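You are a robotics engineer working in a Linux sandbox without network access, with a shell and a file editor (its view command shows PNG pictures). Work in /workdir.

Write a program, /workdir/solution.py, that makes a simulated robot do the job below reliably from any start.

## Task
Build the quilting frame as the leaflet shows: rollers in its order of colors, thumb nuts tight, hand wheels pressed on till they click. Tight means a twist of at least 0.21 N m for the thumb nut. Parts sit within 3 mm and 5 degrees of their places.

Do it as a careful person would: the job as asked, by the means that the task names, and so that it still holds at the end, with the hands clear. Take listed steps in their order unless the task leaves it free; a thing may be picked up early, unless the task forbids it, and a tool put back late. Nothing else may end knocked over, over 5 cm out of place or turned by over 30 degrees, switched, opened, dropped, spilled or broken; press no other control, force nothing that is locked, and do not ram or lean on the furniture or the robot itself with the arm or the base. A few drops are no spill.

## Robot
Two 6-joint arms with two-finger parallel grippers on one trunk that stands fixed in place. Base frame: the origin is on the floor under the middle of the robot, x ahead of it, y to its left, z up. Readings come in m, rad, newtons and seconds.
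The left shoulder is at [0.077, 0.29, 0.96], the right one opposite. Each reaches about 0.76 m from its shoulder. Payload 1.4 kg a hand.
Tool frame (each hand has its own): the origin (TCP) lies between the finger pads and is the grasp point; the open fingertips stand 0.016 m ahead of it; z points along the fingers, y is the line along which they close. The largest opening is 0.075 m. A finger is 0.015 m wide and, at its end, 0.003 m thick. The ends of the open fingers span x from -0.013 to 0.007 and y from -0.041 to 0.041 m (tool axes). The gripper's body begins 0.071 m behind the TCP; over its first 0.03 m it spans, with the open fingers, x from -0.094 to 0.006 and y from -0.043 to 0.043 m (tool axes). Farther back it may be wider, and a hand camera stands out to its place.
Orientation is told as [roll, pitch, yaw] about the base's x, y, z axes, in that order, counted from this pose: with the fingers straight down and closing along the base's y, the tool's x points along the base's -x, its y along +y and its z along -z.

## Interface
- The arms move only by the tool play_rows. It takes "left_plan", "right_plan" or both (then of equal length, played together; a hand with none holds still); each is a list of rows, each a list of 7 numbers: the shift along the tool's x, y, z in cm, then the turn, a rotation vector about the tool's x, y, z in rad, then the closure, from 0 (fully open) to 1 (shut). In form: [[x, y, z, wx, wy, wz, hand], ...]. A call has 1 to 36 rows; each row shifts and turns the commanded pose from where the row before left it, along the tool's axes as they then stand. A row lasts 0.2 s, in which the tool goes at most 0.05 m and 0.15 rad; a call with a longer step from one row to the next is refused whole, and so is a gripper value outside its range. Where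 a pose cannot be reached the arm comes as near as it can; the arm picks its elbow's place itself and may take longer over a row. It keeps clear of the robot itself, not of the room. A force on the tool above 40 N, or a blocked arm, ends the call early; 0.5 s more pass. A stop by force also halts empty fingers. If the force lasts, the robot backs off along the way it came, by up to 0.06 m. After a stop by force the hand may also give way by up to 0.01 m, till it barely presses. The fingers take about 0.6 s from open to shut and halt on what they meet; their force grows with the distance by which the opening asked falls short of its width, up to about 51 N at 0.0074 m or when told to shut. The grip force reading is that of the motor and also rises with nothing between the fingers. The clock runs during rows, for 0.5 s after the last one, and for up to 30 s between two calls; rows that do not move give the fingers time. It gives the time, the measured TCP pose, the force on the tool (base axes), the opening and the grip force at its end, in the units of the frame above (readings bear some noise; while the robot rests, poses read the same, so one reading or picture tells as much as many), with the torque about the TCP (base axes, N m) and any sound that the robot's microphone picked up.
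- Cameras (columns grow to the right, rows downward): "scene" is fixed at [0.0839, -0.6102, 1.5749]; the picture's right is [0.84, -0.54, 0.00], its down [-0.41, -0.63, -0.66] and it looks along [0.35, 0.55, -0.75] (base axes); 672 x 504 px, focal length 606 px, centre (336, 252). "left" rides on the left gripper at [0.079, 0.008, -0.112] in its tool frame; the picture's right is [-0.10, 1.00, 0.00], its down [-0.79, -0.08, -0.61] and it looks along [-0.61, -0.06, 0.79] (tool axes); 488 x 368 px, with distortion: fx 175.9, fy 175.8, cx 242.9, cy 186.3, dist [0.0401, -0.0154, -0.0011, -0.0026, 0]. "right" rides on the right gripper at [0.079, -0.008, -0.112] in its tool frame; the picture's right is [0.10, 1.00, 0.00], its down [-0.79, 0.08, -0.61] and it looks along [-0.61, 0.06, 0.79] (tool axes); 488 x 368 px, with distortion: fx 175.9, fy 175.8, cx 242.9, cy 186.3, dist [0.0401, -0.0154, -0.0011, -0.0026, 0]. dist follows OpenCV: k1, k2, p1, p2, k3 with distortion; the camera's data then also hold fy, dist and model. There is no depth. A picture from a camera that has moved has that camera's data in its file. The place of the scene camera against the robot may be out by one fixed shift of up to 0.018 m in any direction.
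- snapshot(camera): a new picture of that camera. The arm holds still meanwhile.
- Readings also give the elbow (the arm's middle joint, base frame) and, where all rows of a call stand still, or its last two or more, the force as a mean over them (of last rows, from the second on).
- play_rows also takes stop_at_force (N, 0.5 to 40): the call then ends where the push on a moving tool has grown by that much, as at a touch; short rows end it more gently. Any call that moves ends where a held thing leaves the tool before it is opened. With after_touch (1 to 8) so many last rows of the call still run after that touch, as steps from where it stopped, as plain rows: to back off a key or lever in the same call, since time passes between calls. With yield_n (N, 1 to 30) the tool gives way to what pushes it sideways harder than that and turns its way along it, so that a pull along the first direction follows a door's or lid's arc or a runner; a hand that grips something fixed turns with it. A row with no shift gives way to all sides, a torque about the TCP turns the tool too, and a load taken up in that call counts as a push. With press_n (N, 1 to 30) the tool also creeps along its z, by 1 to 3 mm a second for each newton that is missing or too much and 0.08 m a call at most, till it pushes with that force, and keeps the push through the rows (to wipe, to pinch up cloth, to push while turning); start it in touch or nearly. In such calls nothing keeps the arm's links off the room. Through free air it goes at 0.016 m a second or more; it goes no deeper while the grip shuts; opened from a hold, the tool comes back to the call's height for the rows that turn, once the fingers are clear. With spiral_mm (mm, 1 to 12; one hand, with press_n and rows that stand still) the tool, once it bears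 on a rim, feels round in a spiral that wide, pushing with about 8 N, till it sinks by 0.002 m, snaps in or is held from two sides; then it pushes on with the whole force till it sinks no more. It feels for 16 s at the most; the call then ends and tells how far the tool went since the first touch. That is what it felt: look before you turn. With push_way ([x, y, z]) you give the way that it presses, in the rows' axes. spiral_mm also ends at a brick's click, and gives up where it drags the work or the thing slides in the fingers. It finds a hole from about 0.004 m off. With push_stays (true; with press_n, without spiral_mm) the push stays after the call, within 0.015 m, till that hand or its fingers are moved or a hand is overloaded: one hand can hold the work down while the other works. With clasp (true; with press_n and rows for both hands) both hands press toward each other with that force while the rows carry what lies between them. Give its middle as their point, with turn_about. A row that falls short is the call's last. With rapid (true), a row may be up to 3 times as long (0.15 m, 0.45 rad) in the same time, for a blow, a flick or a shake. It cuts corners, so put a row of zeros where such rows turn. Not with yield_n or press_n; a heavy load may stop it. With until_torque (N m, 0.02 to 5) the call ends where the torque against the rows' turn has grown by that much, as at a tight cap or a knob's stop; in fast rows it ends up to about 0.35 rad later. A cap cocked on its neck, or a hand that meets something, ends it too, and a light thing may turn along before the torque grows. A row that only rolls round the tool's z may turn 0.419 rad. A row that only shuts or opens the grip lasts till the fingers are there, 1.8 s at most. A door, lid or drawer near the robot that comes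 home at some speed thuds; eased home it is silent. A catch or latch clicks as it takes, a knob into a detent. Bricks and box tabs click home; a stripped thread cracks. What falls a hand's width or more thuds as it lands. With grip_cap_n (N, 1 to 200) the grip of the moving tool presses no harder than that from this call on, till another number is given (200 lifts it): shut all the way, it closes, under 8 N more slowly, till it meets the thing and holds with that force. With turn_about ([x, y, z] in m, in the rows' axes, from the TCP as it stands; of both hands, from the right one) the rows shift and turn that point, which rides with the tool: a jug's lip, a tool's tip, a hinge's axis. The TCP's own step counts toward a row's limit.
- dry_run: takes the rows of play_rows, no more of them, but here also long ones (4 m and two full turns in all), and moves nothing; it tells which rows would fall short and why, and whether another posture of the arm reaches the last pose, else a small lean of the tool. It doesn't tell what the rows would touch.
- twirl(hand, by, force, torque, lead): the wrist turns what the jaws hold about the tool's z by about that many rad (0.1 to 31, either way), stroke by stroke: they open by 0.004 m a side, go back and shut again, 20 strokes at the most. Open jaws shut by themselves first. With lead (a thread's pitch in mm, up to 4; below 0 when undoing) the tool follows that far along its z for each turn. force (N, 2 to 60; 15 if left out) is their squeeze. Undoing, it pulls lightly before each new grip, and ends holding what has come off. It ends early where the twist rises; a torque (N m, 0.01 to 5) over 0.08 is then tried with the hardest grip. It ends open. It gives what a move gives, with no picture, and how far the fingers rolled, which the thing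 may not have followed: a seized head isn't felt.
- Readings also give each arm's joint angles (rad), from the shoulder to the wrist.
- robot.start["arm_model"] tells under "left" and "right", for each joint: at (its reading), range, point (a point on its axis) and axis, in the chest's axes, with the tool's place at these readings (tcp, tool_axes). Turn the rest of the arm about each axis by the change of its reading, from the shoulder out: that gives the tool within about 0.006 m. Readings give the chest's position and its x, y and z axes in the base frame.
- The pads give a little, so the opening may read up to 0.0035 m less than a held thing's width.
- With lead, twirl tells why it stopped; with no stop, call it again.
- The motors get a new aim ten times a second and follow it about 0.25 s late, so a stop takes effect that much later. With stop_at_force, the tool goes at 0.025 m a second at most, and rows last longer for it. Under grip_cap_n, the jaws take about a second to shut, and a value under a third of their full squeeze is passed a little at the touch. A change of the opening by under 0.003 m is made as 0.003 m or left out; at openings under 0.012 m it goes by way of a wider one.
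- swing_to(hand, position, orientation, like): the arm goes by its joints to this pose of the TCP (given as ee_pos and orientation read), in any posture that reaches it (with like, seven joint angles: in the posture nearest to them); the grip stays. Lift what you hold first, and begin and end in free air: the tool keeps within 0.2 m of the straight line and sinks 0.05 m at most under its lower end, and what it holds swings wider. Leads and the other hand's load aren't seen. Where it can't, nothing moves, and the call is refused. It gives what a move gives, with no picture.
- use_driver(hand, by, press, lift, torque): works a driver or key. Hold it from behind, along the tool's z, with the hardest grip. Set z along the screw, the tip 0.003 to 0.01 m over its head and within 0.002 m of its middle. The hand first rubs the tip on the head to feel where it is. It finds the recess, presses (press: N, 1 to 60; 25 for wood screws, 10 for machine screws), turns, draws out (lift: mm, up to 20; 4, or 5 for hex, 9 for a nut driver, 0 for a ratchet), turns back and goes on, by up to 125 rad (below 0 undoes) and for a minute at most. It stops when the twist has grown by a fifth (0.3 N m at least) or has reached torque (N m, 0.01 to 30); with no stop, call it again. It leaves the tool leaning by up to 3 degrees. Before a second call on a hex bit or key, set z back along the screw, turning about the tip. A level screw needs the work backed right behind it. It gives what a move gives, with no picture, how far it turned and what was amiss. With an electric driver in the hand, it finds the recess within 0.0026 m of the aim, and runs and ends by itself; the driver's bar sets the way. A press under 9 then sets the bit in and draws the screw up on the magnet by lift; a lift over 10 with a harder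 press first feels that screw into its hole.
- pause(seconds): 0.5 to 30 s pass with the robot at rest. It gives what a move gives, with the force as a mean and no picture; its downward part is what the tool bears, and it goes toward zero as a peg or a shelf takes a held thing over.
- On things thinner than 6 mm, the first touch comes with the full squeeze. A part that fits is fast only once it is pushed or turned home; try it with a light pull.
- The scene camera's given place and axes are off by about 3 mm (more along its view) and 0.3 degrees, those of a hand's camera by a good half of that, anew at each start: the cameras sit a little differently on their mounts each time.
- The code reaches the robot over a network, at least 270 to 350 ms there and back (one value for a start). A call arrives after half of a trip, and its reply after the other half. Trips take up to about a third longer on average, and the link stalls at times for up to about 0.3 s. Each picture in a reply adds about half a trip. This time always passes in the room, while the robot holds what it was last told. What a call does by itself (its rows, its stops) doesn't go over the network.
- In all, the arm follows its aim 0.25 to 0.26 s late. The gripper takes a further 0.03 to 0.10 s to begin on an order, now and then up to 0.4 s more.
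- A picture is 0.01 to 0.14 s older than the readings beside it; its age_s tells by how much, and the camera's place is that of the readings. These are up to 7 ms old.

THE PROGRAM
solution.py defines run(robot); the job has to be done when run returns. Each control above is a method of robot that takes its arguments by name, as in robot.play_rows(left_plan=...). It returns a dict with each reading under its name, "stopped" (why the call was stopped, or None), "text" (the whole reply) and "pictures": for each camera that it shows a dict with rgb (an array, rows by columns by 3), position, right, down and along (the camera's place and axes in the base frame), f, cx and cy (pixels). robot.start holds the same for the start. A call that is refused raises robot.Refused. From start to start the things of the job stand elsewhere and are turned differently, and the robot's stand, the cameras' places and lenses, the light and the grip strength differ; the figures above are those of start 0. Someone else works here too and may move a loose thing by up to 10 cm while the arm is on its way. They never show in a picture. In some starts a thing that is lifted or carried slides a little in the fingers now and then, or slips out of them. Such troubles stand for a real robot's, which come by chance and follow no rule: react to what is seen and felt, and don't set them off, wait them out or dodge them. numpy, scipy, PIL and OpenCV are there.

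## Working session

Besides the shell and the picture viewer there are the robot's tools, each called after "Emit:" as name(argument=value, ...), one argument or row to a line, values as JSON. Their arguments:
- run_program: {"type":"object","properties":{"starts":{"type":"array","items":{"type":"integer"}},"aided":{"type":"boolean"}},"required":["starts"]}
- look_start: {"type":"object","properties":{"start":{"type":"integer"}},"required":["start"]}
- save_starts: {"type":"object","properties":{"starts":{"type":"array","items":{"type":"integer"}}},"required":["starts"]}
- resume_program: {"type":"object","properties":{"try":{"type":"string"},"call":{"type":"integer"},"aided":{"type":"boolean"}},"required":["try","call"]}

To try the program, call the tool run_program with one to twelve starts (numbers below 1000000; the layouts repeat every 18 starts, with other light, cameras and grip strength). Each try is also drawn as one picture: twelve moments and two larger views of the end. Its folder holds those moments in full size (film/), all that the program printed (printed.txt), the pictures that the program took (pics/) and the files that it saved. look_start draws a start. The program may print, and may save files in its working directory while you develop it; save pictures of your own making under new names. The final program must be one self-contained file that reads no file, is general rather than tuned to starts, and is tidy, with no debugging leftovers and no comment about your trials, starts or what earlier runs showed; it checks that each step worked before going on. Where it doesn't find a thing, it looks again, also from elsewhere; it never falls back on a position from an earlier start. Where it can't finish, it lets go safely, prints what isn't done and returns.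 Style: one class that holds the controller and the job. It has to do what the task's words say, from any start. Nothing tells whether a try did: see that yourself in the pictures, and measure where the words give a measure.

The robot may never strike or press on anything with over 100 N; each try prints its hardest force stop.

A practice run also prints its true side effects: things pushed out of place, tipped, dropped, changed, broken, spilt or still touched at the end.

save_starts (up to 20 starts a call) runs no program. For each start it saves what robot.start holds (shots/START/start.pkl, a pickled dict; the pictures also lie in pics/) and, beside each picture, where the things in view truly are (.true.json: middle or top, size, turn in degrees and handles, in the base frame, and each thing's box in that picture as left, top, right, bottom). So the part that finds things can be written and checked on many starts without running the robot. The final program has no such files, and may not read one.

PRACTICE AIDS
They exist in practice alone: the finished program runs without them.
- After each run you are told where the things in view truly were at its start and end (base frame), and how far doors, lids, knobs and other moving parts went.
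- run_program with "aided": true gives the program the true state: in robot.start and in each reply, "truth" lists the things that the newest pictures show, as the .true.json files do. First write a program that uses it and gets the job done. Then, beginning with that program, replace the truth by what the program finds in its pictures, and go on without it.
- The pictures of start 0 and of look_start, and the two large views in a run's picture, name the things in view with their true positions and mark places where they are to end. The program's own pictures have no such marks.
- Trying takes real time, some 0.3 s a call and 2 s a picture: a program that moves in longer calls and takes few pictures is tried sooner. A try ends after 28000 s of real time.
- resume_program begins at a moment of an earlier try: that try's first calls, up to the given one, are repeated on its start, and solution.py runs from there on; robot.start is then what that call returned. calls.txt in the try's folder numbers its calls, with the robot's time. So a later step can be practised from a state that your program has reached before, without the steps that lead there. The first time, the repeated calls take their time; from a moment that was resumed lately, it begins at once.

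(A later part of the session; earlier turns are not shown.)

```bash
cd /workdir; cat src/j_fit.py
```

```text
    # ------------------------------------------------------------ fitting parts

    def fetch(self, fitting):
        """Takes the handiest part for the fitting, by way of the table if no grasp serves both there and here."""
        for _ in range(6):
            base, things = self.pose(self.base), self.loose(fitting.kind)
            things = [thing for thing in things if thing.parent is self.base] or things
            goal, rise = base @ fitting.goal, base[:3, :3] @ fitting.rise
            if not things:
                raise Trouble(f"no {fitting.kind} is to be found")
            plans = [self.plan_carry(t.kind, self.pose(t), goal, rise, self.obstacles([t]), self.arms.values())
                     for t in things]
            plan, thing = max(zip(plans, things), key=lambda pair: pair[0].merit)
            if plan.merit < 0.3:
                stop = max((self.plan_stopover(t, goal, rise) for t in things), key=lambda stop: stop.merit)
                if stop.merit > (plan.merit + 0.1 if plan.merit > 0.15 else 0.1):
                    self.take(stop.thing, stop.plan)
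                    self.set_down(stop.plan.arm, stop.drop @ stop.plan.goal, stop.rest @ stop.plan.goal)
                    continue
            if plan.merit > 0.15:
                self.take(thing, plan)
                return plan
            if not any(self.drag(t) for t in things):
                break
        raise Trouble(f"the {fitting.kind} lies where no hand can take it")

    def seat_near(self, thing, within):
        """The open fitting, if any, whose part would sit within this distance of the thing, and that part's pose."""
        reach = 0.8 * SIZES[thing.kind] * (thing.kind not in ROUND)
        probes = [(-reach, 0, 0), (reach, 0, 0), (0, 0, 0.015 * (thing.kind not in COLORS))]
        actual = apply(inv(self.pose(self.base)) @ self.pose(thing), probes)
        for fitting in itertools.chain(*self.stages):
            for rest in fitting.rest @ TWINS[fitting.kind]:
                if fitting.kind == thing.kind and not fitting.thing and norm(apply(rest, probes) - actual).max() < within:
                    return fitting, rest
        return None

    def out_of_seat(self, thing, fitting, pose):
        """How far the farther end of a part stands back from this pose on its way in."""
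        ends = np.outer((-1, 1), (SIZES[thing.kind] * 0.8 * (SIZES[thing.kind] > 0.05), 0, 0))
        actual = inv(self.pose(self.base)) @ self.pose(thing)
        return np.max((apply(actual, ends) - apply(pose, ends)) @ fitting.way)

    def check_frame(self, view):
        """Makes sure that the picture shows the frame where it is believed to be."""
        for sigma in (spread(8, 3), None):
            parts = [part for part in self.frame_parts() if not part.lost]
            if sum((part.match - 0.3) * part.shown for part in parts) > -6:
                return
            if sigma is not None:
                self.loosen(self.base, sigma * RESTING)
                self.study(view)
        self.base.lost = True
        raise Trouble("the frame is no longer in its place")

    def feel_in(self, arm, way):
        """Lets the held part feel its way onto a stud or a journal whose tip it bears on."""
        push = self.reading(arm)[:3, :3].T @ -way
        self.note(self.robot.play_rows(**{arm.name + "_plan": [[0] * 6 + [1]] * 3}, press_n=4, spiral_mm=6,
                                       push_way=push.tolist()))
        arm.command, arm.trips, arm.bias = self.reading(arm), 0, np.zeros(6)
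        self.look_at_held(arm)

    def follows(self, thing, fitting, pose):
        """Whether the held part has come as far as this pose on its way in, and not gone by beside it."""
        offset = gap(inv(self.pose(self.base)) @ self.pose(thing), pose)[:3]
        beside = thing.kind in ROUND and norm(np.cross(offset, fitting.way)) > 0.005
        return not beside and self.out_of_seat(thing, fitting, pose) < (0.003 if thing.kind == "wheel" else 0.0055)

    def insert(self, arm, fitting, twin):
        """Lines the held part up and leads it along its steps; where it catches, feels for the way in or aims anew."""
        thing, miss = arm.held, np.eye(4)

        def target(pose):
            return self.tool_for(arm, self.pose(self.base) @ miss @ pose @ twin)

        self.travel(arm, target(fitting.approach[0]))
        for attempt in range(1, 5):
            self.check_frame(self.look_at_held(arm, 1.5, far=True))
            way = self.pose(self.base)[:3, :3] @ fitting.way
            arm.way_out = way * (fitting.entry + 0.035)
            for pose in fitting.approach[1:]:
                self.steer(arm, target(pose), learning=0.4)
            self.look_at_held(arm, 0.3)
            self.steer(arm, target(fitting.steps[0]), learning=0.4)
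            for _ in range(4):
                self.steer(arm, target(fitting.steps[1]), learning=0.4)
                if norm(np.cross(gap(self.pose(arm.tool), target(fitting.steps[1]))[:3], way)) < 0.6 * MM:
                    break
            for i, pose in enumerate(fitting.steps[2:], 2):
                self.steer(arm, target(pose))
                if i in (4, len(fitting.steps) - 1):
                    self.look_at_held(arm, 0.5)
                if not self.follows(thing, fitting, pose @ twin):
                    break
            else:
                return
            print(f"The {thing.kind} catches on its way in.")
            if thing.kind in ("nut", "wheel"):
                self.feel_in(arm, way)
                if self.follows(thing, fitting, fitting.steps[-1] @ twin):
                    return
            self.glide(arm, target(fitting.approach[0]), pace=0.008)
            miss = shift(*np.cross(fitting.way, self.rng.normal(0, 0.5 * attempt * MM, 3)))
        raise Trouble(f"the {thing.kind} does not go in")

    def close_up(self, fitting):
        """Pushes the cheek under a rail's seat inward, and with it the rollers, whose ends would be in the rail's way."""
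        cheek = min(self.all_of("cheek"), key=lambda thing: norm(gap(thing.T, fitting.seat)[:3]))
        T = self.pose(cheek)
        plan = self.plan_carry("cheek", T, T, HOVER * UP, self.obstacles([cheek]), self.arms.values(), free=True)
        if plan.merit < 0.2:
            return
        arm, inward = plan.arm, unit(gap(self.pose(self.base), T)[:3] * (1, 1, 0))
        self.park(self.other(arm))
        self.reach_for(cheek, plan)
        self.set_jaws([(arm, 0)])
        push = self.strain(arm, self.pose(arm.tool)[:3, 3], 4.5 * inward)
        self.play([(arm, [arm.angles + push])], pace=0.004, still=2)
        self.relax([arm])
        self.set_jaws([(arm, jaws_for(plan.grasp, GRASP_GAP))])
        self.withdraw([arm])
        self.loosen(self.base, spread(2, 0.7) * RESTING)
        self.check_frame(self.look(arm))

    def put(self, fitting):
        """Fetches a part, puts it in its place and checks that it sits there."""
        if fitting.kind == "rail":
            self.close_up(fitting)
        plan = self.fetch(fitting)
        arm, thing = plan.arm, plan.arm.held
        if fitting.kind == "wheel":
            self.press_wheel(arm, fitting, plan.goal)
        else:
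            self.insert(arm, fitting, plan.goal)
        self.release(arm, self.base, self.pose(self.base) @ fitting.rest @ plan.goal)
        self.confirm(arm, thing, fitting, fitting.rest @ plan.goal)

    def confirm(self, arm, thing, fitting, rest):
        """Makes sure that the part sits in its place, by a second look from elsewhere if the first leaves doubt."""
        for attempt in range(3):
            self.attach(thing, self.base, spread(1.5, 1.5), self.pose(self.base) @ rest)
            view = self.snap(arm) if arm and not attempt else self.view_of(self.pose(thing)[:3, 3], distance=0.22)
            there = self.painted(self.study(view), thing) + thing.match > 0.8
            self.seated = self.out_of_seat(thing, fitting, rest), thing.match, thing.shown, self.painted(view, thing)  # DEV
            if there and self.out_of_seat(thing, fitting, rest) < 0.003:
                self.attach(thing, self.base, spread(0.6, 0.3) * RESTING, self.pose(self.base) @ rest)
                thing.seat, thing.left, fitting.thing = fitting.seat, THREAD, thing
                return
        thing.lost = not there
        raise Trouble(f"the {thing.kind} does not sit in its place")

    # ------------------------------------------------------------ thumb nuts

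    def plan_strokes(self, seat, bodies=None):
        """The arm and grasp that turn a nut best, and the angles at which a stroke begins and ends."""
        plans = []
        for arm in self.arms.values():
            merits = self.rate(arm, "nut", seat, LOW_HOVER * UP, TURNING_GAP, bodies)
            for merit, grasp in zip(merits, GRASPS["nut"]):
                length, first = longest_run(merit > 0.55)
                plans.append(Bag(arm=arm, grasp=grasp, merit=min(length / 18, 1) * (1 - 2 * grasp.cost),
                                 begin=(first + length - 1) * 10 * DEG, end=first * 10 * DEG))
        return max(plans, key=lambda plan: plan.merit)

    def swing(self, nut, plan, first, last, drag=(0, 0, 0), **options):
        """Turns the hand about the nut from one angle to another, and meanwhile shifts it by the drag."""
        count = int(abs(last - first) / 0.13) + 1
        axis = self.pose(self.base) @ shift(*nut.T[:3, 3])
        tools = between(axis, shift(*drag) @ axis, count) @ turn(Z, np.linspace(first, last, count + 1)[1:]) @ plan.grasp.pose
        self.play([(plan.arm, self.angles_for(plan.arm, tools) + plan.arm.bias)], still=1, **options)

    def stroke(self, nut, plan, drag):
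        """Grips the nut, turns it as far as the hand or the nut will go and lets go; gives the angle and if it stalled."""
        arm = plan.arm
        self.set_jaws([(arm, 0)])
        if not self.grips(arm):
            raise Trouble("the fingers miss a nut")
        held = inv(self.pose(arm.tool)) @ self.pose(nut)
        ahead = nut.left - (plan.begin - plan.end) / (2 * np.pi) * PITCH
        self.swing(nut, plan, plan.begin, plan.end, drag - MM * UP, pace=0.04 if ahead > 0.4 * PITCH else 0.01,
                   until_torque=1.7 * TIGHT)
        stalled = "torque" in self.halt
        moved = gap(self.pose(arm.tool) @ held, self.pose(nut))  # DEV
        turned = (0.5 - heading(inv(self.pose(nut)) @ self.pose(arm.tool) @ held)) % (2 * np.pi) - 0.5
        nut.left -= turned / (2 * np.pi) * PITCH
        nut.T[2, 3] = nut.seat[2, 3] + max(nut.left, 0)
        self.loosen(self.base, spread(2, 0.7) * RESTING)
        self.say("  stroke turned %.2f left %.2f" % (turned, nut.left * 1e3), stalled, self.reply[arm.name + "_wrist_torque"], "drag", drag * 1e3, "moved", moved[:3] * 1e3)  # DEV
        self.set_jaws([(arm, jaws_for(plan.grasp, TURNING_GAP))])
        return turned, stalled

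    def tighten(self, nut):
        """Runs the nut down its thread till it twice withstands well over the twist that is asked.

        The loose frame creeps under the strokes, so each is aimed afresh and draws it back toward where it stood.
        """
        plan = self.plan_strokes(self.pose(self.base) @ nut.seat, self.obstacles([nut]))
        if plan.begin - plan.end < 35 * DEG:
            raise Trouble("no hand has room to turn a nut")
        plan.start = turn(Z, plan.begin - heading(nut.T))
        arm, stalls, nut.left = plan.arm, 0, max(nut.left, 0)
        self.park(self.other(arm))
        self.reach_for(nut, plan, LOW_HOVER)
        anchor, pull = self.pose(nut)[:3, 3], np.zeros(3)
        while nut.left > -THREAD:
            crept = (self.pose(nut)[:3, 3] - anchor) * (1, 1, 0)
            pull = np.clip(pull - 0.25 * crept, -0.003, 0.003)
            turned, stalled = self.stroke(nut, plan, np.clip(pull - 0.5 * crept, -0.005, 0.005))
            stalls = stalls + 1 if stalled and turned < 0.7 else int(stalled)
            if stalls == 2:
                break
            self.swing(nut, plan, plan.begin - turned, plan.begin)
            self.check_frame(self.look(arm))
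            start = self.pose(nut) @ plan.start @ plan.grasp.pose
            self.steer(arm, start)
            if norm(gap(self.pose(arm.tool), start)[:3]) > 0.007:
                self.withdraw([arm])
                self.reach_for(nut, plan, LOW_HOVER)
        self.withdraw([arm])
        self.check_frame(self.look(arm))
        if stalls < 2 or nut.left > 2 * PITCH:
            raise Trouble("a nut does not go down its thread")

    # ------------------------------------------------------------ hand wheels

    def plan_backing(self, arm, base, fitting, bodies):
        """The best merit and pose on the frame for shut fingers that press on its left side, across from a wheel."""
        face = shift(fitting.seat[0, 3], STUD_Y + 0.01, CHEEK_TOP + RAIL_HEIGHT / 2) @ turn(X, -90 * DEG)
        poses = (face @ TWINS["wheel"] @ BACKING.pose[:, None]).reshape(-1, 4, 4)
        merit = self.judge(arm, base @ shift(0, 0.008, 0) @ poses, base[:3, :3] @ RIGHT * -0.03, 0, bodies)
        return merit.max(), poses[merit.argmax()]

    def back_frame(self, arm, fitting):
        """Sets the hand against the frame as a backing, if it gets there; gives its pose on the frame."""
        base = self.pose(self.base)
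        merit, pose = self.plan_backing(arm, base, fitting, self.obstacles())
        if merit < 0.15:
            return None
        self.travel(arm, base @ shift(0, 0.03, 0) @ pose, 0)
        arm.way_out = base[:3, :3] @ RIGHT * -0.03
        for out in (0.012, 0.003):
            self.check_frame(self.look(arm))
            self.steer(arm, self.pose(self.base) @ shift(0, out, 0) @ pose)
        return pose

    def press_wheel(self, arm, fitting, twin):
        """Presses the held wheel on, harder and harder, while the other hand pushes back as hard."""
        helper, wheel = self.other(arm), arm.held
        self.travel(arm, self.tool_for(arm, self.pose(self.base) @ fitting.approach[0] @ twin))
        backing = self.back_frame(helper, fitting)
        self.insert(arm, fitting, twin)
        self.heard = ""
        for force in (8, 15, 21, 27, 32, 36, 40, 43, 46, 49, 52):
            base = self.pose(self.base)
            push = -force * base[:3, :3] @ fitting.way
            goal = self.tool_for(arm, base @ fitting.seat @ twin)
            courses = [(arm, [self.angles_for(arm, goal) + self.strain(arm, self.pose(wheel)[:3, 3], push)])]
            if backing is not None:
                tip = apply(self.pose(helper.tool), (0, 0, FINGERTIP))
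                courses.append((helper, [self.angles_for(helper, base @ backing) + self.strain(helper, tip, -push)]))
            going = self.play(courses, pace=0.003, still=2)
            self.say("press", force, "out %.1f" % (1e3 * self.out_of_seat(wheel, fitting, fitting.seat @ twin)), self.reply["right_ft_force"], self.reply["left_ft_force"], (gap(self.pose(arm.tool), goal) * U).round(1), backing is not None and (gap(self.pose(helper.tool), base @ backing) * U).round(1))  # DEV
            clicked = "snap" in self.heard or "click" in self.heard
            if clicked or not going or norm(gap(self.pose(arm.tool), goal)[:3]) > 0.02:
                break
        self.relax([arm, helper])
        self.loosen(self.base, spread(2, 0.7) * RESTING)
        self.withdraw([helper])
        self.look_at_held(arm)
        if not clicked:
            raise Trouble("the wheel does not click")

    # ------------------------------------------------------------ the whole job

    def lose(self, arm):
        """Takes note that what the hand held has fallen."""
        self.attach(arm.held, None, SLACK)
        arm.held.lost, arm.held = True, None

    def free_hands(self):
        """Gets both hands out of the work and empty; what they still hold goes back on the table."""
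        for arm in self.arms.values():
            if arm.held and not self.grips(arm):
                self.lose(arm)
            if not arm.held and arm.closure == 1:
                self.relax([arm])
                self.set_jaws([(arm, arm.opening + 2 * RELEASE_GAP)])
            self.withdraw([arm])
        for arm in self.arms.values():
            if arm.held:
                self.park(self.other(arm))
                self.put_aside(arm)

    def put_aside(self, arm):
        """Lays what the hand holds on the table nearby, upright if the grasp allows."""
        thing = arm.held
        drops, rests, tolls = self.free_places(thing, DROPS.get(thing.kind, []))
        tolls = tolls + 0.3 * norm((rests - self.pose(thing))[:, :3, 3]) + 0.4 * (rests[:, 2, 2] < 0.9)
        drops, rests = ((poses[:, None] @ TWINS[thing.kind]).reshape(-1, 4, 4) for poses in (drops, rests))
        tools, tolls = self.tool_for(arm, drops), np.repeat(tolls, len(TWINS[thing.kind]))
        likely = np.argsort(tolls - self.judge(arm, tools, HOVER * UP))[:600]
        merit = self.judge(arm, tools[likely], HOVER * UP, jaws_for(arm.grasp, RELEASE_GAP), self.obstacles())
        best = likely[np.argmax(merit - tolls[likely] - (merit < 0.15))]
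        if merit.max() < 0.1 or tolls[best] > 5:
            raise Trouble(f"there is no place to put the {thing.kind} down")
        self.set_down(arm, drops[best], rests[best])
        self.look_closely(thing)

    def find_fallen(self, thing, views, area):
        """Looks for a part in any way that it may lie on the table or the frame, or on its way into a seat."""
        kind, base = thing.kind, self.pose(self.base)
        rests = [(rest, area) for rest in RESTS[kind]]
        hints = [base @ pose for fitting in itertools.chain(*self.stages) if fitting.kind == kind and not fitting.thing
                 for pose in (fitting.rest, *fitting.steps[4::2])]
        if kind != "base" and not self.base.lost:
            rests += [(shift(0, 0, height) @ rest, (base, (0.125, 0.135))) for height in FLOORS[1:] for rest in LIES[kind]]
        self.find([thing], views, rests, hints, RESTING if kind == "base" else 1, spare=2)

    def find_holders(self, views):
        """Looks anew for the strip and the cradle if the pictures do not show them in their places."""
        for holder in self.all_of("strip", "cradle"):
            trial = self.try_place(holder, holder.T, views)
            if holder.lost or trial.shown > 60 and trial.match < 0.25:
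                holder.lost = True
                self.find([holder], views, [(RESTS[holder.kind][0], None)])

    def look_closely(self, thing):
        """Checks a part from two sides and close by; only so does a nut or a wheel show which way up it lies."""
        kind, found = thing.kind, self.pose(thing)
        points = apply(found, SKINS[kind])
        views = [self.view_of(points.mean(0), yaw, 0.22) for yaw in (-0.7, 0.7)]
        thing.lost = True
        views = [self.study(view) for view in views + [self.snap()]]
        trials = [self.try_place(thing, found, views, RESTING if kind == "base" else 1)]
        if kind in ("nut", "wheel"):
            trials[0].match -= 0.1
            floor = TABLE + min(FLOORS, key=lambda height: abs(TABLE + height - points[:, 2].min()))
            for rest in LIES[kind]:
                for T in turn(Z, np.arange(0, 360, 30 if abs(rest[2, 2]) < 0.9 else 360) * DEG) @ rest:
                    middle = np.mean(points - apply(T, SKINS[kind]), 0)
                    trials.append(self.try_place(thing, shift(*middle[:2], floor) @ T, views))
        best = max(trials, key=lambda trial: trial.match)
        self.say("CLOSELY", kind, best.T[:3, 3], best.T[2, :3], "%.2f first %.2f shown %.0f" % (best.match, trials[0].match, best.shown))  # DEV
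        if best.match > 0.35:
            self.attach(thing, None, 0.3 * ROUGH[kind] * RESTING, best.T)
            thing.lost = False
        return views

    def find_again(self, thing):
        """Looks for a lost thing, first round the place where it was last and then all over the table."""
        views, last = [], self.pose(thing)[:3, 3]
        for area in (last[2] > TABLE - 0.01 and (shift(*last), 0.16 + SIZES[thing.kind]), None, None):
            if area:
                fresh = [self.view_of(np.r_[last[:2], TABLE], yaw) for yaw in (-0.5, 0.5)]
                for arm in self.arms.values():
                    self.park(arm)
                fresh.append(self.snap())
            else:
                fresh = self.sweep(self.rng.uniform(-0.5, 0.5, 6))
            views += [self.study(view) for view in fresh]
            self.find_holders(views)
            for attempt in range(3):
                if attempt < 2:
                    self.find_fallen(thing, views, area)
                else:
                    self.search_for(thing.kind, views)
                if not thing.lost:
                    views += self.look_closely(thing)
                    if not thing.lost:
                        return

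    def take_stock(self, thing):
        """Notes if a part that was found again lies on the frame, or has even dropped into its seat."""
        local = inv(self.pose(self.base)) @ self.pose(thing)
        if np.abs(local[:2, 3]).max() < 0.14 and local[2, 3] > BOARD_TOP / 2:
            self.attach(thing, self.base, spread(1, 1))
        seat = self.seat_near(thing, 0.003)
        if seat and thing.kind != "wheel":
            self.confirm(None, thing, *seat)

    def recover(self):
        self.free_hands()
        for thing in self.things:
            if thing.lost and thing.kind in PARTS:
                self.find_again(thing)
                if not thing.lost and thing is not self.base:
                    self.take_stock(thing)

    def persist(self, action, *arguments, tries=7):
        """Does a step; after a mishap it puts things in order and tries again."""
        for attempt in range(tries):
            try:
                if attempt:
                    self.recover()
                return action(*arguments)
            except Trouble as trouble:
                print(f"Mishap: {trouble}.")
                if attempt == tries - 1:
                    raise

    def arrange(self, stage):
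        """Slides the frame to where the stage is easy; the last stage is done at its first place if may be."""
        for thing in self.loose(stage[-1].kind):
            if self.handiness(thing, self.pose(thing)) < 0.3:
                self.drag(thing)
        self.slide_frame(self.best_stand(stage, self.home if stage is self.stages[-1] else self.pose(self.base)))

    def install(self, fitting):
        if fitting.thing is None:
            self.put(fitting)
        if fitting.kind == "nut":
            self.tighten(fitting.thing)
        fitting.done = True

    def clear_hands(self):
        self.free_hands()
        for arm in self.arms.values():
            self.park(arm)

    def assemble(self):
        if not self.stages:
            self.survey()
        for stage in self.stages:
            if stage is not self.stages[0] and not any(fitting.done for fitting in stage):
                self.persist(self.arrange, stage)
            for fitting in stage:
                if not fitting.done:
                    self.persist(self.install, fitting)

    def build(self):
        """Does the job, leaves the hands clear whatever comes of it, and tells what is not done."""
        for part in (self.assemble, self.clear_hands):
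            try:
                if part == self.assemble or self.table:
                    part()
            except (Trouble, self.robot.Refused) as trouble:
                print(f"Giving up: {trouble}.")
        missing = [fitting.kind for stage in self.stages for fitting in stage if not fitting.done]
        if self.stages and not missing:
            print("The quilting frame is built.")
        else:
            print(f"Not done: {', '.join(missing) or 'all of the frame'}.")
```

```bash
cd /workdir; cat src/a_geo.py src/b_shapes.py src/d_reach.py
```

```text
"""Builds the quilting frame: cheeks, rollers, cap rails, washers, thumb nuts and hand wheels.

Every thing is a few convex solids. Their outlines are matched to the edges in each picture, and one
Kalman filter holds the places of all things together with the errors of the arms and cameras.
Grasps and paths are chosen by inverse kinematics against a height map of what stands on the table.
"""
import itertools
from contextlib import contextmanager, suppress
from types import SimpleNamespace as Bag

import cv2
import numpy as np
from scipy.spatial import ConvexHull
from scipy.spatial.transform import Rotation

MM = 1e-3
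DEG = np.pi / 180
TABLE = 0.74
ARMS = ("left", "right")
X, Y, Z = range(3)


# ---------------------------------------------------------------- poses

def frame(R=np.eye(3), p=(0, 0, 0)):
    T = np.eye(4)
    T[:3, :3], T[:3, 3] = R, p
    return T


def shift(x, y, z):
    return frame(p=(x, y, z))


def turn(axis, angle):
    """The rotation about a coordinate axis, for one angle or an array of them."""
    T = np.tile(np.eye(4), np.shape(angle) + (1, 1))
    i, j = (axis + 1) % 3, (axis + 2) % 3
    T[..., i, i] = T[..., j, j] = np.cos(angle)
    T[..., j, i] = np.sin(angle)
    T[..., i, j] = -T[..., j, i]
    return T


def inv(T):
    return np.linalg.inv(T)


def apply(T, P):
    """Points carried by one pose, or by each of many."""
    moved = np.asarray(P) @ np.swapaxes(T[..., :3, :3], -1, -2)
    return moved + (T[:3, 3] if T.ndim == 2 else T[..., None, :3, 3])


def norm(v):
    return np.linalg.norm(v, axis=-1)


def unit(v):
    return v / np.maximum(norm(v), 1e-12)[..., None]


def nudge(T, d):
    """The pose shifted by d[:3] and turned about its own origin by the rotation vector d[3:]."""
    return frame(Rotation.from_rotvec(d[3:]).as_matrix() @ T[:3, :3], T[:3, 3] + d[:3])


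def gap(A, B):
    """The nudge that takes B to A."""
    return np.r_[A[:3, 3] - B[:3, 3], Rotation.from_matrix(A[:3, :3] @ B[:3, :3].T).as_rotvec()]


def between(A, B, count):
    """Evenly spaced poses after A, the last of them B."""
    d = gap(B, A)
    return np.array([nudge(A, d * (i + 1) / count) for i in range(count)])


def heading(T):
    return np.arctan2(T[1, 0], T[0, 0])


def spread(mm, degrees):
    """Standard deviations of a pose; each argument is one number or three."""
    return np.r_[np.ones(3) * mm * MM, np.ones(3) * degrees * DEG]


# ---------------------------------------------------------------- arms

DOWN = turn(Y, np.pi)
SHOULDER = {"left": shift(0.06, 0.3, 0), "right": shift(0.06, -0.3, 0)}
UPPER_ARM, FOREARM, WRIST, HAND = 0.264, (0.245, 0, 0.06), 0.074, (-0.044, 0, -0.1663)
JOINT_AXES = (Z, Y, Y, Y, X, Z)
JOINT_LOW = np.array([-2.583, -1.535, -1.14, -3.106, -1.535, -2.059])
JOINT_HIGH = np.array([2.583, 2.059, 1.483, -0.05, 1.535, 2.059])
BACKLASH = np.array([0.1, 0, 0, 0.04, 0.09, 0.07]) * DEG
WRIST_SAG = np.array([0, 0, 0, 0.3, 0.8, 0]) * DEG
FRICTION = np.array([0.001, 0.005, 0.003, 0.01, 0.008, 0.01])
STIFFNESS = np.array([350, 350, 350, 40, 30, 10])
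STROKE = 0.075


def links(root, angles):
    """The frames of the six joints and of the tool, for one posture or many."""
    steps = ((0, 0, 0), (0.02, 0, 0), (0, 0, UPPER_ARM), FOREARM, (0, 0, -WRIST), (0, 0, 0))
    frames = [root]
    for i, (axis, step) in enumerate(zip(JOINT_AXES, steps)):
        frames.append(frames[-1] @ shift(*step) @ turn(axis, angles[..., i]))
    return frames[1:] + [frames[-1] @ shift(*HAND) @ DOWN]


def posture(root, T, straightest=-np.pi):
    """The joint angles for tool poses; a pose out of reach gives an elbow past its limit, or the straightest asked."""
    W = inv(root) @ T @ DOWN @ inv(shift(*HAND))
    swing = np.arctan2(W[..., 1, 3], W[..., 0, 3])
    M = turn(Z, -swing) @ W
    pitch = np.arctan2(M[..., 0, 2], M[..., 2, 2])
    out, up = M[..., 0, 3] + WRIST * np.sin(pitch) - 0.02, M[..., 2, 3] + WRIST * np.cos(pitch)
    d, a, b, crook = np.hypot(out, up), UPPER_ARM, norm(FOREARM), np.arctan2(FOREARM[0], FOREARM[2])
    elbow = np.maximum(np.arccos(np.clip((d * d - a * a - b * b) / (2 * a * b), -1, 1)) - crook, straightest)
    shoulder = np.arctan2(out, up) - np.arctan2(b * np.sin(elbow + crook), a + b * np.cos(elbow + crook))
    lean, roll = np.arcsin(np.clip(-M[..., 1, 2], -1, 1)), np.arctan2(M[..., 1, 0], M[..., 1, 1])
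    return np.stack([swing, shoulder, elbow, pitch - shoulder - elbow, lean, roll], -1)


def droop(root, angles):
    """How far the hand's weight bends the wrist joints."""
    frames = links(root, angles)
    mass = (frames[-1] @ (-0.04, 0, -0.11, 1))[..., :3]
    torque = [np.sum(np.cross(mass - F[..., :3, 3], (0, 0, -8.8)) * F[..., :3, k], -1)
              for F, k in zip(frames, JOINT_AXES)]
    return WRIST_SAG * np.stack(torque, -1)


def along_pads(T, way):
    """The direction nearest to the way in which the open fingers of a tool pose slip on or off a thing."""
    return unit(way - T[:3, Y] * (T[:3, Y] @ way))


def pointing(position, yaw, tilt):
    """A tool pose with the fingers tipped forward from straight down."""
    return shift(*position) @ turn(Z, yaw) @ turn(Y, -tilt) @ DOWN


# ---------------------------------------------------------------- shapes

# The tone of each paint against the table's, and how widely it scatters.
PAINTS = {
    "table": ((0, 0, 0), (0.12, 0.03, 0.035)),
    "pine": ((0.01, 0.32, 0.58), (0.13, 0.04, 0.06)),
    "beech": ((-0.1, 0.475, 0.69), (0.17, 0.05, 0.09)),
    "walnut": ((-0.24, 0.44, 0.48), (0.11, 0.06, 0.09)),
    "tape": ((-0.04, 0.33, 1.5), (0.12, 0.06, 0.3)),
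    "zinc": ((-0.05, 0.15, 0.25), (0.08, 0.05, 0.07)),
    "black": ((-0.37, 0.11, 0.13), (0.1, 0.05, 0.07)),
    "red": ((-0.27, 1.2, 0.68), (0.12, 0.22, 0.15)),
    "orange": ((-0.28, 1.15, 2.0), (0.16, 0.22, 0.45)),
    "white": ((0.14, 0.15, 0.24), (0.09, 0.03, 0.045)),
    "blue": ((-0.26, -0.53, -0.6), (0.14, 0.14, 0.14)),
    "hole": ((-0.7, 0.55, 0.6), (0.15, 0.15, 0.25)),
    "steel": None, "unknown": None, "robot": None,
}
PAINT = {name: i for i, name in enumerate(PAINTS)}
INKS = {"orange": (-0.35, 0.77, 0.7), "white": (-0.09, 0.03, 0.09), "blue": (-0.42, -0.09, -0.27)}
COLORS = tuple(INKS)
ROUND = ("washer", "nut", "wheel")

BOARD_TOP, STUD_TOP = 0.018, 0.105
STUD_X, STUD_Y = 0.093, 0.1
CHEEK_HEIGHT, RAIL_HEIGHT, WASHER_HEIGHT, NUT_HEIGHT, WHEEL_HEIGHT = 0.055, 0.014, 0.002, 0.017, 0.018
HUB = 0.006
NOTCHES, NOTCH_DEPTH = (-0.058, 0, 0.058), 0.0125
JOURNAL, LONG_END, SHORT_END = 0.006, -0.125, 0.1122
SLOTS, CRADLE_AXIS, RIB_TOP = (-0.052, 0, 0.052), 0.02, 0.015
LEAFLET_WIDTH, LEAFLET_LENGTH, LEAFLET_LEAN = 0.42, 0.304, 30 * DEG
STRIPES, STRIPE_MIDDLE = np.array([0.031, 0.0487, 0.0665]), -0.1


def hull(corners, paint):
    """A convex solid, without outline."""
    corners = np.array(corners, float)
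    shell = ConvexHull(corners)
    planes = shell.equations[np.unique(shell.equations.round(5), axis=0, return_index=True)[1]]
    centre = (corners.min(0) + corners.max(0)) / 2
    return Bag(corners=corners, faces=corners[shell.simplices], planes=planes, paint=PAINT[paint], centre=centre,
               radius=norm(corners - centre).max(), lines=np.zeros((0, 7)), lathe=None)


def line(a, b):
    """Samples of a straight edge: place, direction and length of each."""
    length = norm(b - a)
    count = int(np.ceil(length / 0.002))
    t = (np.arange(count)[:, None] + 0.5) / count
    return np.c_[a + t * (b - a), np.tile(np.r_[(b - a) / length, length / count], (count, 1))]


def box(x, y, z, paint, T=np.eye(4)):
    corners = apply(T, list(itertools.product(x, y, z)))
    solid = hull(corners, paint)
    pairs = [(i, i | bit) for i in range(8) for bit in (1, 2, 4) if not i & bit and (z[1] - z[0] > MM or i & 1)]
    solid.lines = np.vstack([line(corners[i], corners[j]) for i, j in pairs])
    return solid


def lathe(profile, paint, T=np.eye(4), rims=(0, -1)):
    """A round solid about the z axis of T, from its (height, radius) pairs."""
    def ring(z, r, count):
        a = np.arange(count) * 2 * np.pi / count
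        place, way = np.c_[r * np.cos(a), r * np.sin(a), z + 0 * a], np.c_[-np.sin(a), np.cos(a), 0 * a]
        return np.c_[apply(T, place), way @ T[:3, :3].T, np.full(count, 2 * np.pi * r / count)]

    solid = hull(np.vstack([ring(z, r * 1.004, 24)[:, :3] for z, r in profile]), paint)
    solid.lines = np.vstack([solid.lines] + [ring(*profile[i], 48) for i in rims])
    solid.lathe = T, np.vstack([line(np.r_[a, 0], np.r_[b, 0]) for a, b in zip(profile, profile[1:])])
    return solid


def rod(low, high, radius, paint, T=np.eye(4)):
    return lathe([(low, radius), (high, radius)], paint, T)


def spot(radius, x, z, paint="hole"):
    """The mouth of a bore, as a painted disc."""
    solid = lathe([(z - 0.1 * MM, radius), (z + 0.03 * MM, radius)], paint, shift(x, 0, 0), rims=(1,))
    solid.lathe = None
    return solid


def both(half, middle=0):
    return middle - half, middle + half


def skin(solids, step):
    """Points all over the surface of the solids, about a step apart."""
    points = []
    for a, b, c in np.concatenate([solid.faces for solid in solids]):
        n = int(np.ceil(2 * norm(np.array([b - a, c - a, c - b])).max() / step))
        u, v = np.triu_indices(n + 1)
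        points.append(a + u[:, None] / n * (b - a) + (n - v[:, None]) / n * (c - a))
    points = np.vstack(points)
    corners = np.vstack([solid.corners for solid in solids if len(solid.corners) < 20] + [np.zeros((0, 3))])
    return np.vstack([corners, points[np.unique(np.rint(points / step), axis=0, return_index=True)[1]]])


def make_shapes():
    """The solids of each kind of thing. Long things lie along x; a roller's origin is on its axis."""
    stud = [(BOARD_TOP, 0.0029), (STUD_TOP - 0.0025, 0.0029), (STUD_TOP - 0.0006, 0.0022), (STUD_TOP + 0.0004, 0.0006)]
    teeth = np.r_[-0.108, np.ravel([both(0.0066, x) for x in NOTCHES]), 0.108].reshape(-1, 2)
    sill = CHEEK_HEIGHT - NOTCH_DEPTH
    axle = turn(Y, 90 * DEG)
    shapes = {
        "base": [box(both(0.1124), both(0.1248), (0.005, BOARD_TOP), "pine"),
                 box((-0.1067, -0.0907), both(0.08), (BOARD_TOP, BOARD_TOP + 0.2 * MM), "tape")]
        + [lathe(stud, "steel", shift(x, y, 0), rims=()) for x in both(STUD_X) for y in both(STUD_Y)],
        "cheek": [box(both(0.108), both(0.01), (0, sill), "beech")]
        + [box(x, both(0.01), (sill, CHEEK_HEIGHT), "beech") for x in teeth]
        + [spot(0.0038, x, CHEEK_HEIGHT) for x in both(STUD_X)],
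        "rail": [box(both(0.108), both(0.01), (0, RAIL_HEIGHT), "walnut")]
        + [spot(0.0038, x, RAIL_HEIGHT) for x in both(STUD_X)],
        "washer": [rod(0, WASHER_HEIGHT, 0.011, "zinc"), spot(0.0035, 0, WASHER_HEIGHT, "unknown")],
        "nut": [rod(0, HUB, 0.008, "black"), rod(HUB, NUT_HEIGHT, 0.0133, "black"),
                spot(0.0031, 0, NUT_HEIGHT), spot(0.0031, 0, 0)],
        "wheel": [rod(0, HUB, 0.011, "red"), lathe([(HUB, 0.0158), (0.0155, 0.0158), (WHEEL_HEIGHT, 0.0146)], "red"),
                  spot(0.0063, 0, 0, "unknown")],
        "cradle": [box(both(0.115), both(0.075), (0, 0.005), "pine")]
        + [box(both(0.005, x), both(0.075), (0.005, 0.014), "pine") for x in both(0.1)]
        + [box(both(0.005, x), both(0.003, y), (0.014, 0.023), "pine")
           for x in both(0.1) for middle in SLOTS for y in both(0.01, middle)],
        "strip": [box(both(0.105), both(0.022), (0, 0.005), "pine"),
                  box(both(0.1), both(0.0025), (0.005, RIB_TOP), "pine")],
        "leaflet": [box((0, 0.001), both(LEAFLET_WIDTH / 2), (0.003, LEAFLET_LENGTH), "white", turn(Y, LEAFLET_LEAN))],
    }
    for color in COLORS:
        shapes[color] = [rod(LONG_END, SHORT_END, JOURNAL, "pine", axle), rod(-0.0888, 0.0888, 0.0115, "pine", axle),
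                         rod(-0.0797, 0.0797, 0.0125, color, axle)]
    return shapes


def make_finger(side):
    """One finger with its slide, its pad in the plane y = 0."""
    tip = [(x, y, 0.016) for x in (-0.006, 0.007) for y in (0, 0.003)]
    knuckle = [(-0.026, 0, -0.017), (-0.02, 0.004, -0.017), (0.007, 0, -0.017), (0.007, 0.007, -0.017)]
    root = [(-0.042, 0, -0.045), (-0.078, 0, -0.06), (0.008, 0, -0.06), (0.009, 0.026, -0.058), (-0.078, 0.024, -0.06)]
    slide = list(itertools.product((-0.08, 0.005), (-0.02, 0.024), (-0.075, -0.06)))
    return [hull(np.array(part) * (1, side, 1), "robot") for part in (tip + knuckle, knuckle + root, slide)]


def resting(solids, roll):
    """The pose of a thing that lies on the table, rolled by this many degrees."""
    T = turn(X, roll * DEG)
    return shift(0, 0, -min(apply(T, solid.corners)[:, 2].min() for solid in solids)) @ T


ROLLS = {"cheek": (0, 90), "rail": (0, 90), "nut": (0, 48.5, 90, 180), "wheel": (0, 53, 90, 180)}
SHAPES = make_shapes()
SKINS = {kind: skin(solids, 0.006) for kind, solids in SHAPES.items() if kind != "leaflet"}
SIZES = {kind: max(norm(solid.corners[:, :2]).max() for solid in solids) for kind, solids in SHAPES.items()}
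MARKS = {kind: solids[:1] for kind, solids in SHAPES.items()}
MARKS.update({color: SHAPES[color][2:] for color in COLORS}, base=SHAPES["base"][:2],
             nut=SHAPES["nut"][1:2], wheel=SHAPES["wheel"][1:2],
             leaflet=[box((0.004, 0.03), both(LEAFLET_WIDTH / 2), (0.006, 0.01), "white")])
ROUGH = {kind: spread((4, 4, 4), 2 if size > 0.05 else 10) for kind, size in SIZES.items()}
ROUGH["leaflet"] = spread(22, 1.5)
LIES = {kind: [resting(solids, roll) for roll in ROLLS.get(kind, (0,))] for kind, solids in SHAPES.items()}
LIES.update(base=[np.eye(4)], leaflet=[np.eye(4)])
RESTS = {kind: [shift(0, 0, CRADLE_AXIS)] * (kind in COLORS) + [shift(0, 0, RIB_TOP)] * (kind == "washer") + poses
         for kind, poses in LIES.items()}
FINGERS = {side: make_finger(side) for side in (-1, 1)}
PALM = [box((-0.094, 0.006), both(0.043), (-0.088, -0.071), "robot"),
        rod(-0.2, -0.088, 0.03, "robot", shift(-0.044, 0, 0))]
LENS = [box(both(0.013), both(0.013, 0), (-0.026, 0), "robot", shift(0.079, 0, -0.112) @ turn(Y, -38 * DEG)),
        box((-0.02, 0.085), both(0.008), (-0.13, -0.117), "robot")]
TRUNK = [box((-0.2, 0.12), both(0.17), (0, 0.92), "robot")]
LIMBS = {1: [box(both(0.04), both(0.04), (-0.04, UPPER_ARM + 0.04), "robot")],
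         2: [box((-0.04, 0.06), both(0.045), (-0.04, 0.09), "robot"),
             box((0.03, 0.28), both(0.035), (0.025, 0.095), "robot")],
         3: [box((-0.033, 0.09), both(0.032), (-0.106, -0.04), "robot"),
             box(both(0.033), both(0.035), (-0.04, 0.033), "robot")]}


# ---------------------------------------------------------------- grasps and free space

def grasps(width, height, ahead, places=(0,), flips=(0,), tilts=(0, 55), within=np.eye(4), widest=STROKE, sink=0):
    """Tool poses in a thing's frame: the fingers cross its middle plane at the height and reach ahead beyond that.

    They open no wider than widest, and go down by sink at the last, onto what the thing lies on.
    """
    return [(within @ pointing((x, 0, height(tilt)), flip, tilt) @ shift(0, 0, ahead - FINGERTIP),
             width, widest, sink, 0.25 * min(tilt ** 2, 1) + 4 * abs(x) + 100 * sink)
            for x, flip, tilt in itertools.product(places, flips, np.arange(tilts[0], tilts[1] + 1, 5) * DEG)]


def low_grasps(width, floor, ahead, **more):
    """Grasps whose lowest corner stays at the floor height."""
    return grasps(width, lambda tilt: floor + ahead * np.cos(tilt) + 0.007 * abs(np.sin(tilt)), ahead, **more)


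def grasp_table(rows):
    fields = [("pose", float, (4, 4))] + [(name, float) for name in ("width", "widest", "sink", "cost")]
    return np.array(rows, fields).view(np.recarray)


def make_grasps():
    """For each part its usual grasps, and those with the further ones that take it when it has fallen over."""
    either = dict(flips=(0, np.pi))
    usual = {
        "cheek": grasps(0.02, lambda tilt: 0.036, 0.012, places=(-0.03, 0, 0.03)),
        "rail": low_grasps(0.02, 0.003, 0.006, places=(-0.04, -0.02, 0, 0.02, 0.04), tilts=(0, 45)),
        "washer": grasps(0.022, lambda tilt: 0.001, 0.005),
        "nut": low_grasps(0.0266, 0.0035, 0.006),
        "wheel": low_grasps(0.0306, 0.003, 0.005, tilts=(-30, 55)),
    }
    for tilt in (0, 10, 20, 30, 40, 50, 55):
        corner = shift(max(0.007 * np.cos(tilt * DEG) - MM / np.tan(max(tilt, 1) * DEG), 0), 0, 0)
        usual["washer"] += low_grasps(0.022, 0.002, 0, tilts=(tilt, tilt), within=corner, sink=0.004)
    for color in COLORS:
        usual[color] = grasps(0.025, lambda tilt: 0, 0.006, places=(-0.04, -0.02, 0, 0.02, 0.04), tilts=(0, 45), **either)
    further = {
        "cheek": low_grasps(CHEEK_HEIGHT, 0.003, 0.006, places=both(0.029), tilts=(0, 45), **either,
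                            within=inv(LIES["cheek"][1]) @ shift(0, -CHEEK_HEIGHT / 2, 0)),
        "rail": low_grasps(RAIL_HEIGHT, 0.0115, 0.004, places=(-0.03, 0, 0.03), tilts=(0, 25), **either,
                           within=inv(LIES["rail"][1]) @ shift(0, -RAIL_HEIGHT / 2, 0)),
    }
    for x in both(0.029):
        tooth = shift(x, 0, 0) @ turn(Z, 90 * DEG)
        further["cheek"] += low_grasps(0.0448, 0.0445, 0.004, tilts=(-50, 80), within=tooth, widest=0.0535)
    for kind, width in (("nut", 0.0266), ("wheel", 0.0306)):
        further[kind] = [row for within in (np.eye(4), inv(LIES[kind][-1]))
                         for row in low_grasps(width, 0.003, 0.005, tilts=(-90, 90), within=within)]
    return ({kind: grasp_table(rows) for kind, rows in usual.items()},
            {kind: grasp_table(rows + further.get(kind, [])) for kind, rows in usual.items()})


def jaws_for(grasp, spare):
    return np.minimum(grasp.width + 2 * spare, grasp.widest)


FINGERTIP = 0.016
GRASPS, ALL_GRASPS = make_grasps()
BACKING = grasp_table(grasps(0, lambda tilt: 0, 0, tilts=(-30, 45)))
TWINS = {"cheek": turn(Z, np.array([0, np.pi])), "rail": turn(Z, np.array([0, np.pi])),
         **dict.fromkeys(ROUND, turn(Z, np.arange(0, 360, 10) * DEG)),
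         **dict.fromkeys(COLORS, turn(X, np.arange(-50, 51, 10) * DEG))}
# How a fallen part may be laid down besides upright: its roll as it is let go, and the roll at which it comes to rest.
DROPS = {"cheek": [(90, 90)], "rail": [(45, 0), (90, 90)], **dict.fromkeys(("nut", "wheel"), [(20, 0), (90, 90), (105, 90)])}


def padded(solids, step, margin):
    """Surface points, each with the distance that it likes to keep from other things."""
    points = skin(solids, step)
    return np.c_[points, np.full(len(points), margin)]


FINGER_SKINS = {side: np.vstack([padded(solids[:1], 0.005, 0.005), padded(solids[1:], 0.011, 0.009)])
                for side, solids in FINGERS.items()}
HAND_SKIN = np.vstack([padded(PALM, 0.013, 0.012), padded(LENS, 0.008, 0.01)])
TIP_CORNERS = np.array(list(itertools.product((-0.006, 0.007), both(0.003), [FINGERTIP])))
HAND_CORNERS = np.vstack([PALM[0].corners, LENS[0].corners])
LIMB_SKINS = {i: padded(solids, 0.035, 0.025) for i, solids in LIMBS.items()}
ELBOW_ROOM = np.array([0.2, 0.2, 0.35, 0.15, 0.2, 0.15])


def clearance(points, bodies, most=0.04):
    """The distance of each point from the table's plane and the nearest body; never overrated."""
    distance = np.minimum(points[:, 2] - TABLE, most)
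    low = np.flatnonzero(points[:, 2] < TABLE + 0.15)
    for T, solids in bodies:
        corners = apply(T, np.vstack([solid.corners for solid in solids]))
        first, last = corners.min(0) - most, corners.max(0) + most
        near = low if last[2] < TABLE + 0.15 else np.arange(len(points))
        for k in (Y, X, Z):
            near = near[np.abs(points[near, k] - (first[k] + last[k]) / 2) < (last[k] - first[k]) / 2]
        local = apply(inv(T), points[near])
        for solid in solids:
            close = norm(local - solid.centre) < solid.radius + most
            depth = (local[close] @ solid.planes[:, :3].T + solid.planes[:, 3]).max(1)
            distance[near[close]] = np.minimum(distance[near[close]], depth)
    return distance


def room(root, angles, opening, bodies, load=np.zeros((0, 4)), extra=0):
    """For each posture, the least distance of arm and load from the bodies, as a share of the distance liked."""
    frames = links(root, angles)
    parts = [(frames[-1], np.vstack([HAND_SKIN, load]))] + [(frames[i], points) for i, points in LIMB_SKINS.items()]
    for side, points in FINGER_SKINS.items():
        parts.append((frames[-1].copy(), points))
        parts[-1][0][:, :3, 3] += side / 2 * np.reshape(opening, (-1, 1)) * frames[-1][:, :3, Y]
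    points = np.concatenate([apply(T, part[:, :3]) for T, part in parts], 1)
    liked = np.concatenate([part[:, 3] for _, part in parts]) + extra
    return (clearance(points.reshape(-1, 3), bodies).reshape(len(angles), -1) / liked).min(1)


def limits(arm):
    """The readings between which both the joints themselves and their readings stay in range."""
    return JOINT_LOW - np.minimum(arm.joints.T, 0), JOINT_HIGH - np.maximum(arm.joints.T, 0)


def comfort(arm, angles):
    """How far the postures keep from the joints' limits, as a share of what is liked."""
    low, high = limits(arm)
    return (np.minimum(angles - low, high - angles) / ELBOW_ROOM).min(-1)


def levers(root, angles, point, force, torque=0):
    """The torque that each joint gives for a force at a point and a torque, for one posture or many."""
    return np.stack([np.sum((np.cross(point - F[..., :3, 3], force) + torque) * F[..., :3, k], -1)
                     for F, k in zip(links(root, angles), JOINT_AXES)], -1)


def longest_run(good):
    """The length and first index of the longest run of true values round a circle."""
    lengths = [np.argmin(np.r_[np.roll(good, -i), False]) for i in range(len(good))]
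    return max(lengths), int(np.argmax(lengths))


HOVER, LOW_HOVER = 0.07, 0.035
GRASP_GAP, RELEASE_GAP, TURNING_GAP = 0.007, 0.005, 0.016
UP, RIGHT = np.array([0.0, 0, 1]), np.array([0.0, -1, 0])


# ---------------------------------------------------------------- the job

INVENTORY = ({"base": 1}, {"leaflet": 1, "orange": 1, "blue": 1, "cheek": 2, "rail": 2},
             {"cradle": 1, "white": 1, "strip": 1, "wheel": 3, "nut": 4, "washer": 4})
PARTS = ("base", "cheek", *COLORS, "rail", "washer", "nut", "wheel")
HOLDERS = {"washer": ("strip", (0.11, 0.008), [shift(x, 0, RIB_TOP) for x in (-0.081, -0.027, 0.027, 0.081)]),
           "white": ("cradle", (0.03, 0.07), [shift(0, y, CRADLE_AXIS) for y in SLOTS])}
CHEEK_TOP = BOARD_TOP + CHEEK_HEIGHT
RAIL_TOP = CHEEK_TOP + RAIL_HEIGHT
FLOORS = (0, BOARD_TOP, CHEEK_TOP, RAIL_TOP)
AXLE_HEIGHT = CHEEK_TOP - NOTCH_DEPTH + JOURNAL
STUDS = list(itertools.product((STUD_X, -STUD_X), (STUD_Y, -STUD_Y)))
THREAD, PITCH, TIGHT = 0.006, 0.001, 0.21
BORE = 0.014


def fitting(kind, seat, entry, steps, short=0, way=UP):
    """A part's seat on the base and the poses that lead there.

    The part meets the frame at the distance entry along the way, and is let go short of the seat. Each step is that
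    distance, a shift to the left (all in mm) and a roll in degrees that lifts the part's left end.
    """
    def pose(out, aside=0, roll=0):
        return nudge(seat, np.r_[(out * way - aside * RIGHT) * MM, roll * DEG, 0, 0])

    first = np.atleast_1d(steps[0])
    return Bag(kind=kind, seat=seat, way=way, goal=pose(short), rest=pose(short * (kind == "nut")),
               entry=entry * MM, rise=(entry - short + 20) * MM * way,
               approach=[pose(first[0] + out, *first[1:]) for out in (15, 7, 3)],
               steps=[pose(*np.atleast_1d(step)) for step in steps], thing=None, done=False)


def make_stages(colors):
    """The leaflet's steps; those of one stage are done with the frame at one stand.

    A roller dips its left end between the cheeks and slides up to the left one, so that its right end clears too.
    A rail leans outward on its studs to pass the ends of the rollers.
    """
    cheeks = [fitting("cheek", shift(0, y, BOARD_TOP), 87, [92, 89, 86, 83, 79, 70, 50, 30, 12, 4, -1])
              for y in (STUD_Y, -STUD_Y)]
    rollers = [fitting(color, shift(x, 0, AXLE_HEIGHT) @ turn(Z, 90 * DEG), 18,
                       [(26, -3, -3), (22, -3, -3), (18, -3, -3), (14, -3, -3), (14, 3, -3), (10, 3, -2), (5, 0, -1), (1, -1), (-1, -1)])
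               for color, x in zip(colors, NOTCHES)]
    rails = [fitting("rail", shift(0, side * STUD_Y, CHEEK_TOP), 32,
                     [37, 34, 31, 28, 24, *((out, 4.5 * side) for out in (14, 7, 2, -1.5)), -1.5]) for side in (1, -1)]
    washers = [fitting("washer", shift(x, y, RAIL_TOP), 18, [23, 20, 17, 14, 11, 8], short=8) for x, y in STUDS]
    nuts = [fitting("nut", shift(x, y, RAIL_TOP + WASHER_HEIGHT), 16, [21, 18, 15, 12, 8, 4], short=6) for x, y in STUDS]
    wheels = [fitting("wheel", shift(x, LONG_END + BORE, AXLE_HEIGHT) @ turn(X, 90 * DEG), 14, [18, 15, 13, 10, 7, 3], way=RIGHT)
              for x in NOTCHES[::-1]]
    return [cheeks, rollers, rails + washers, nuts[::2], nuts[1::2], wheels]
```

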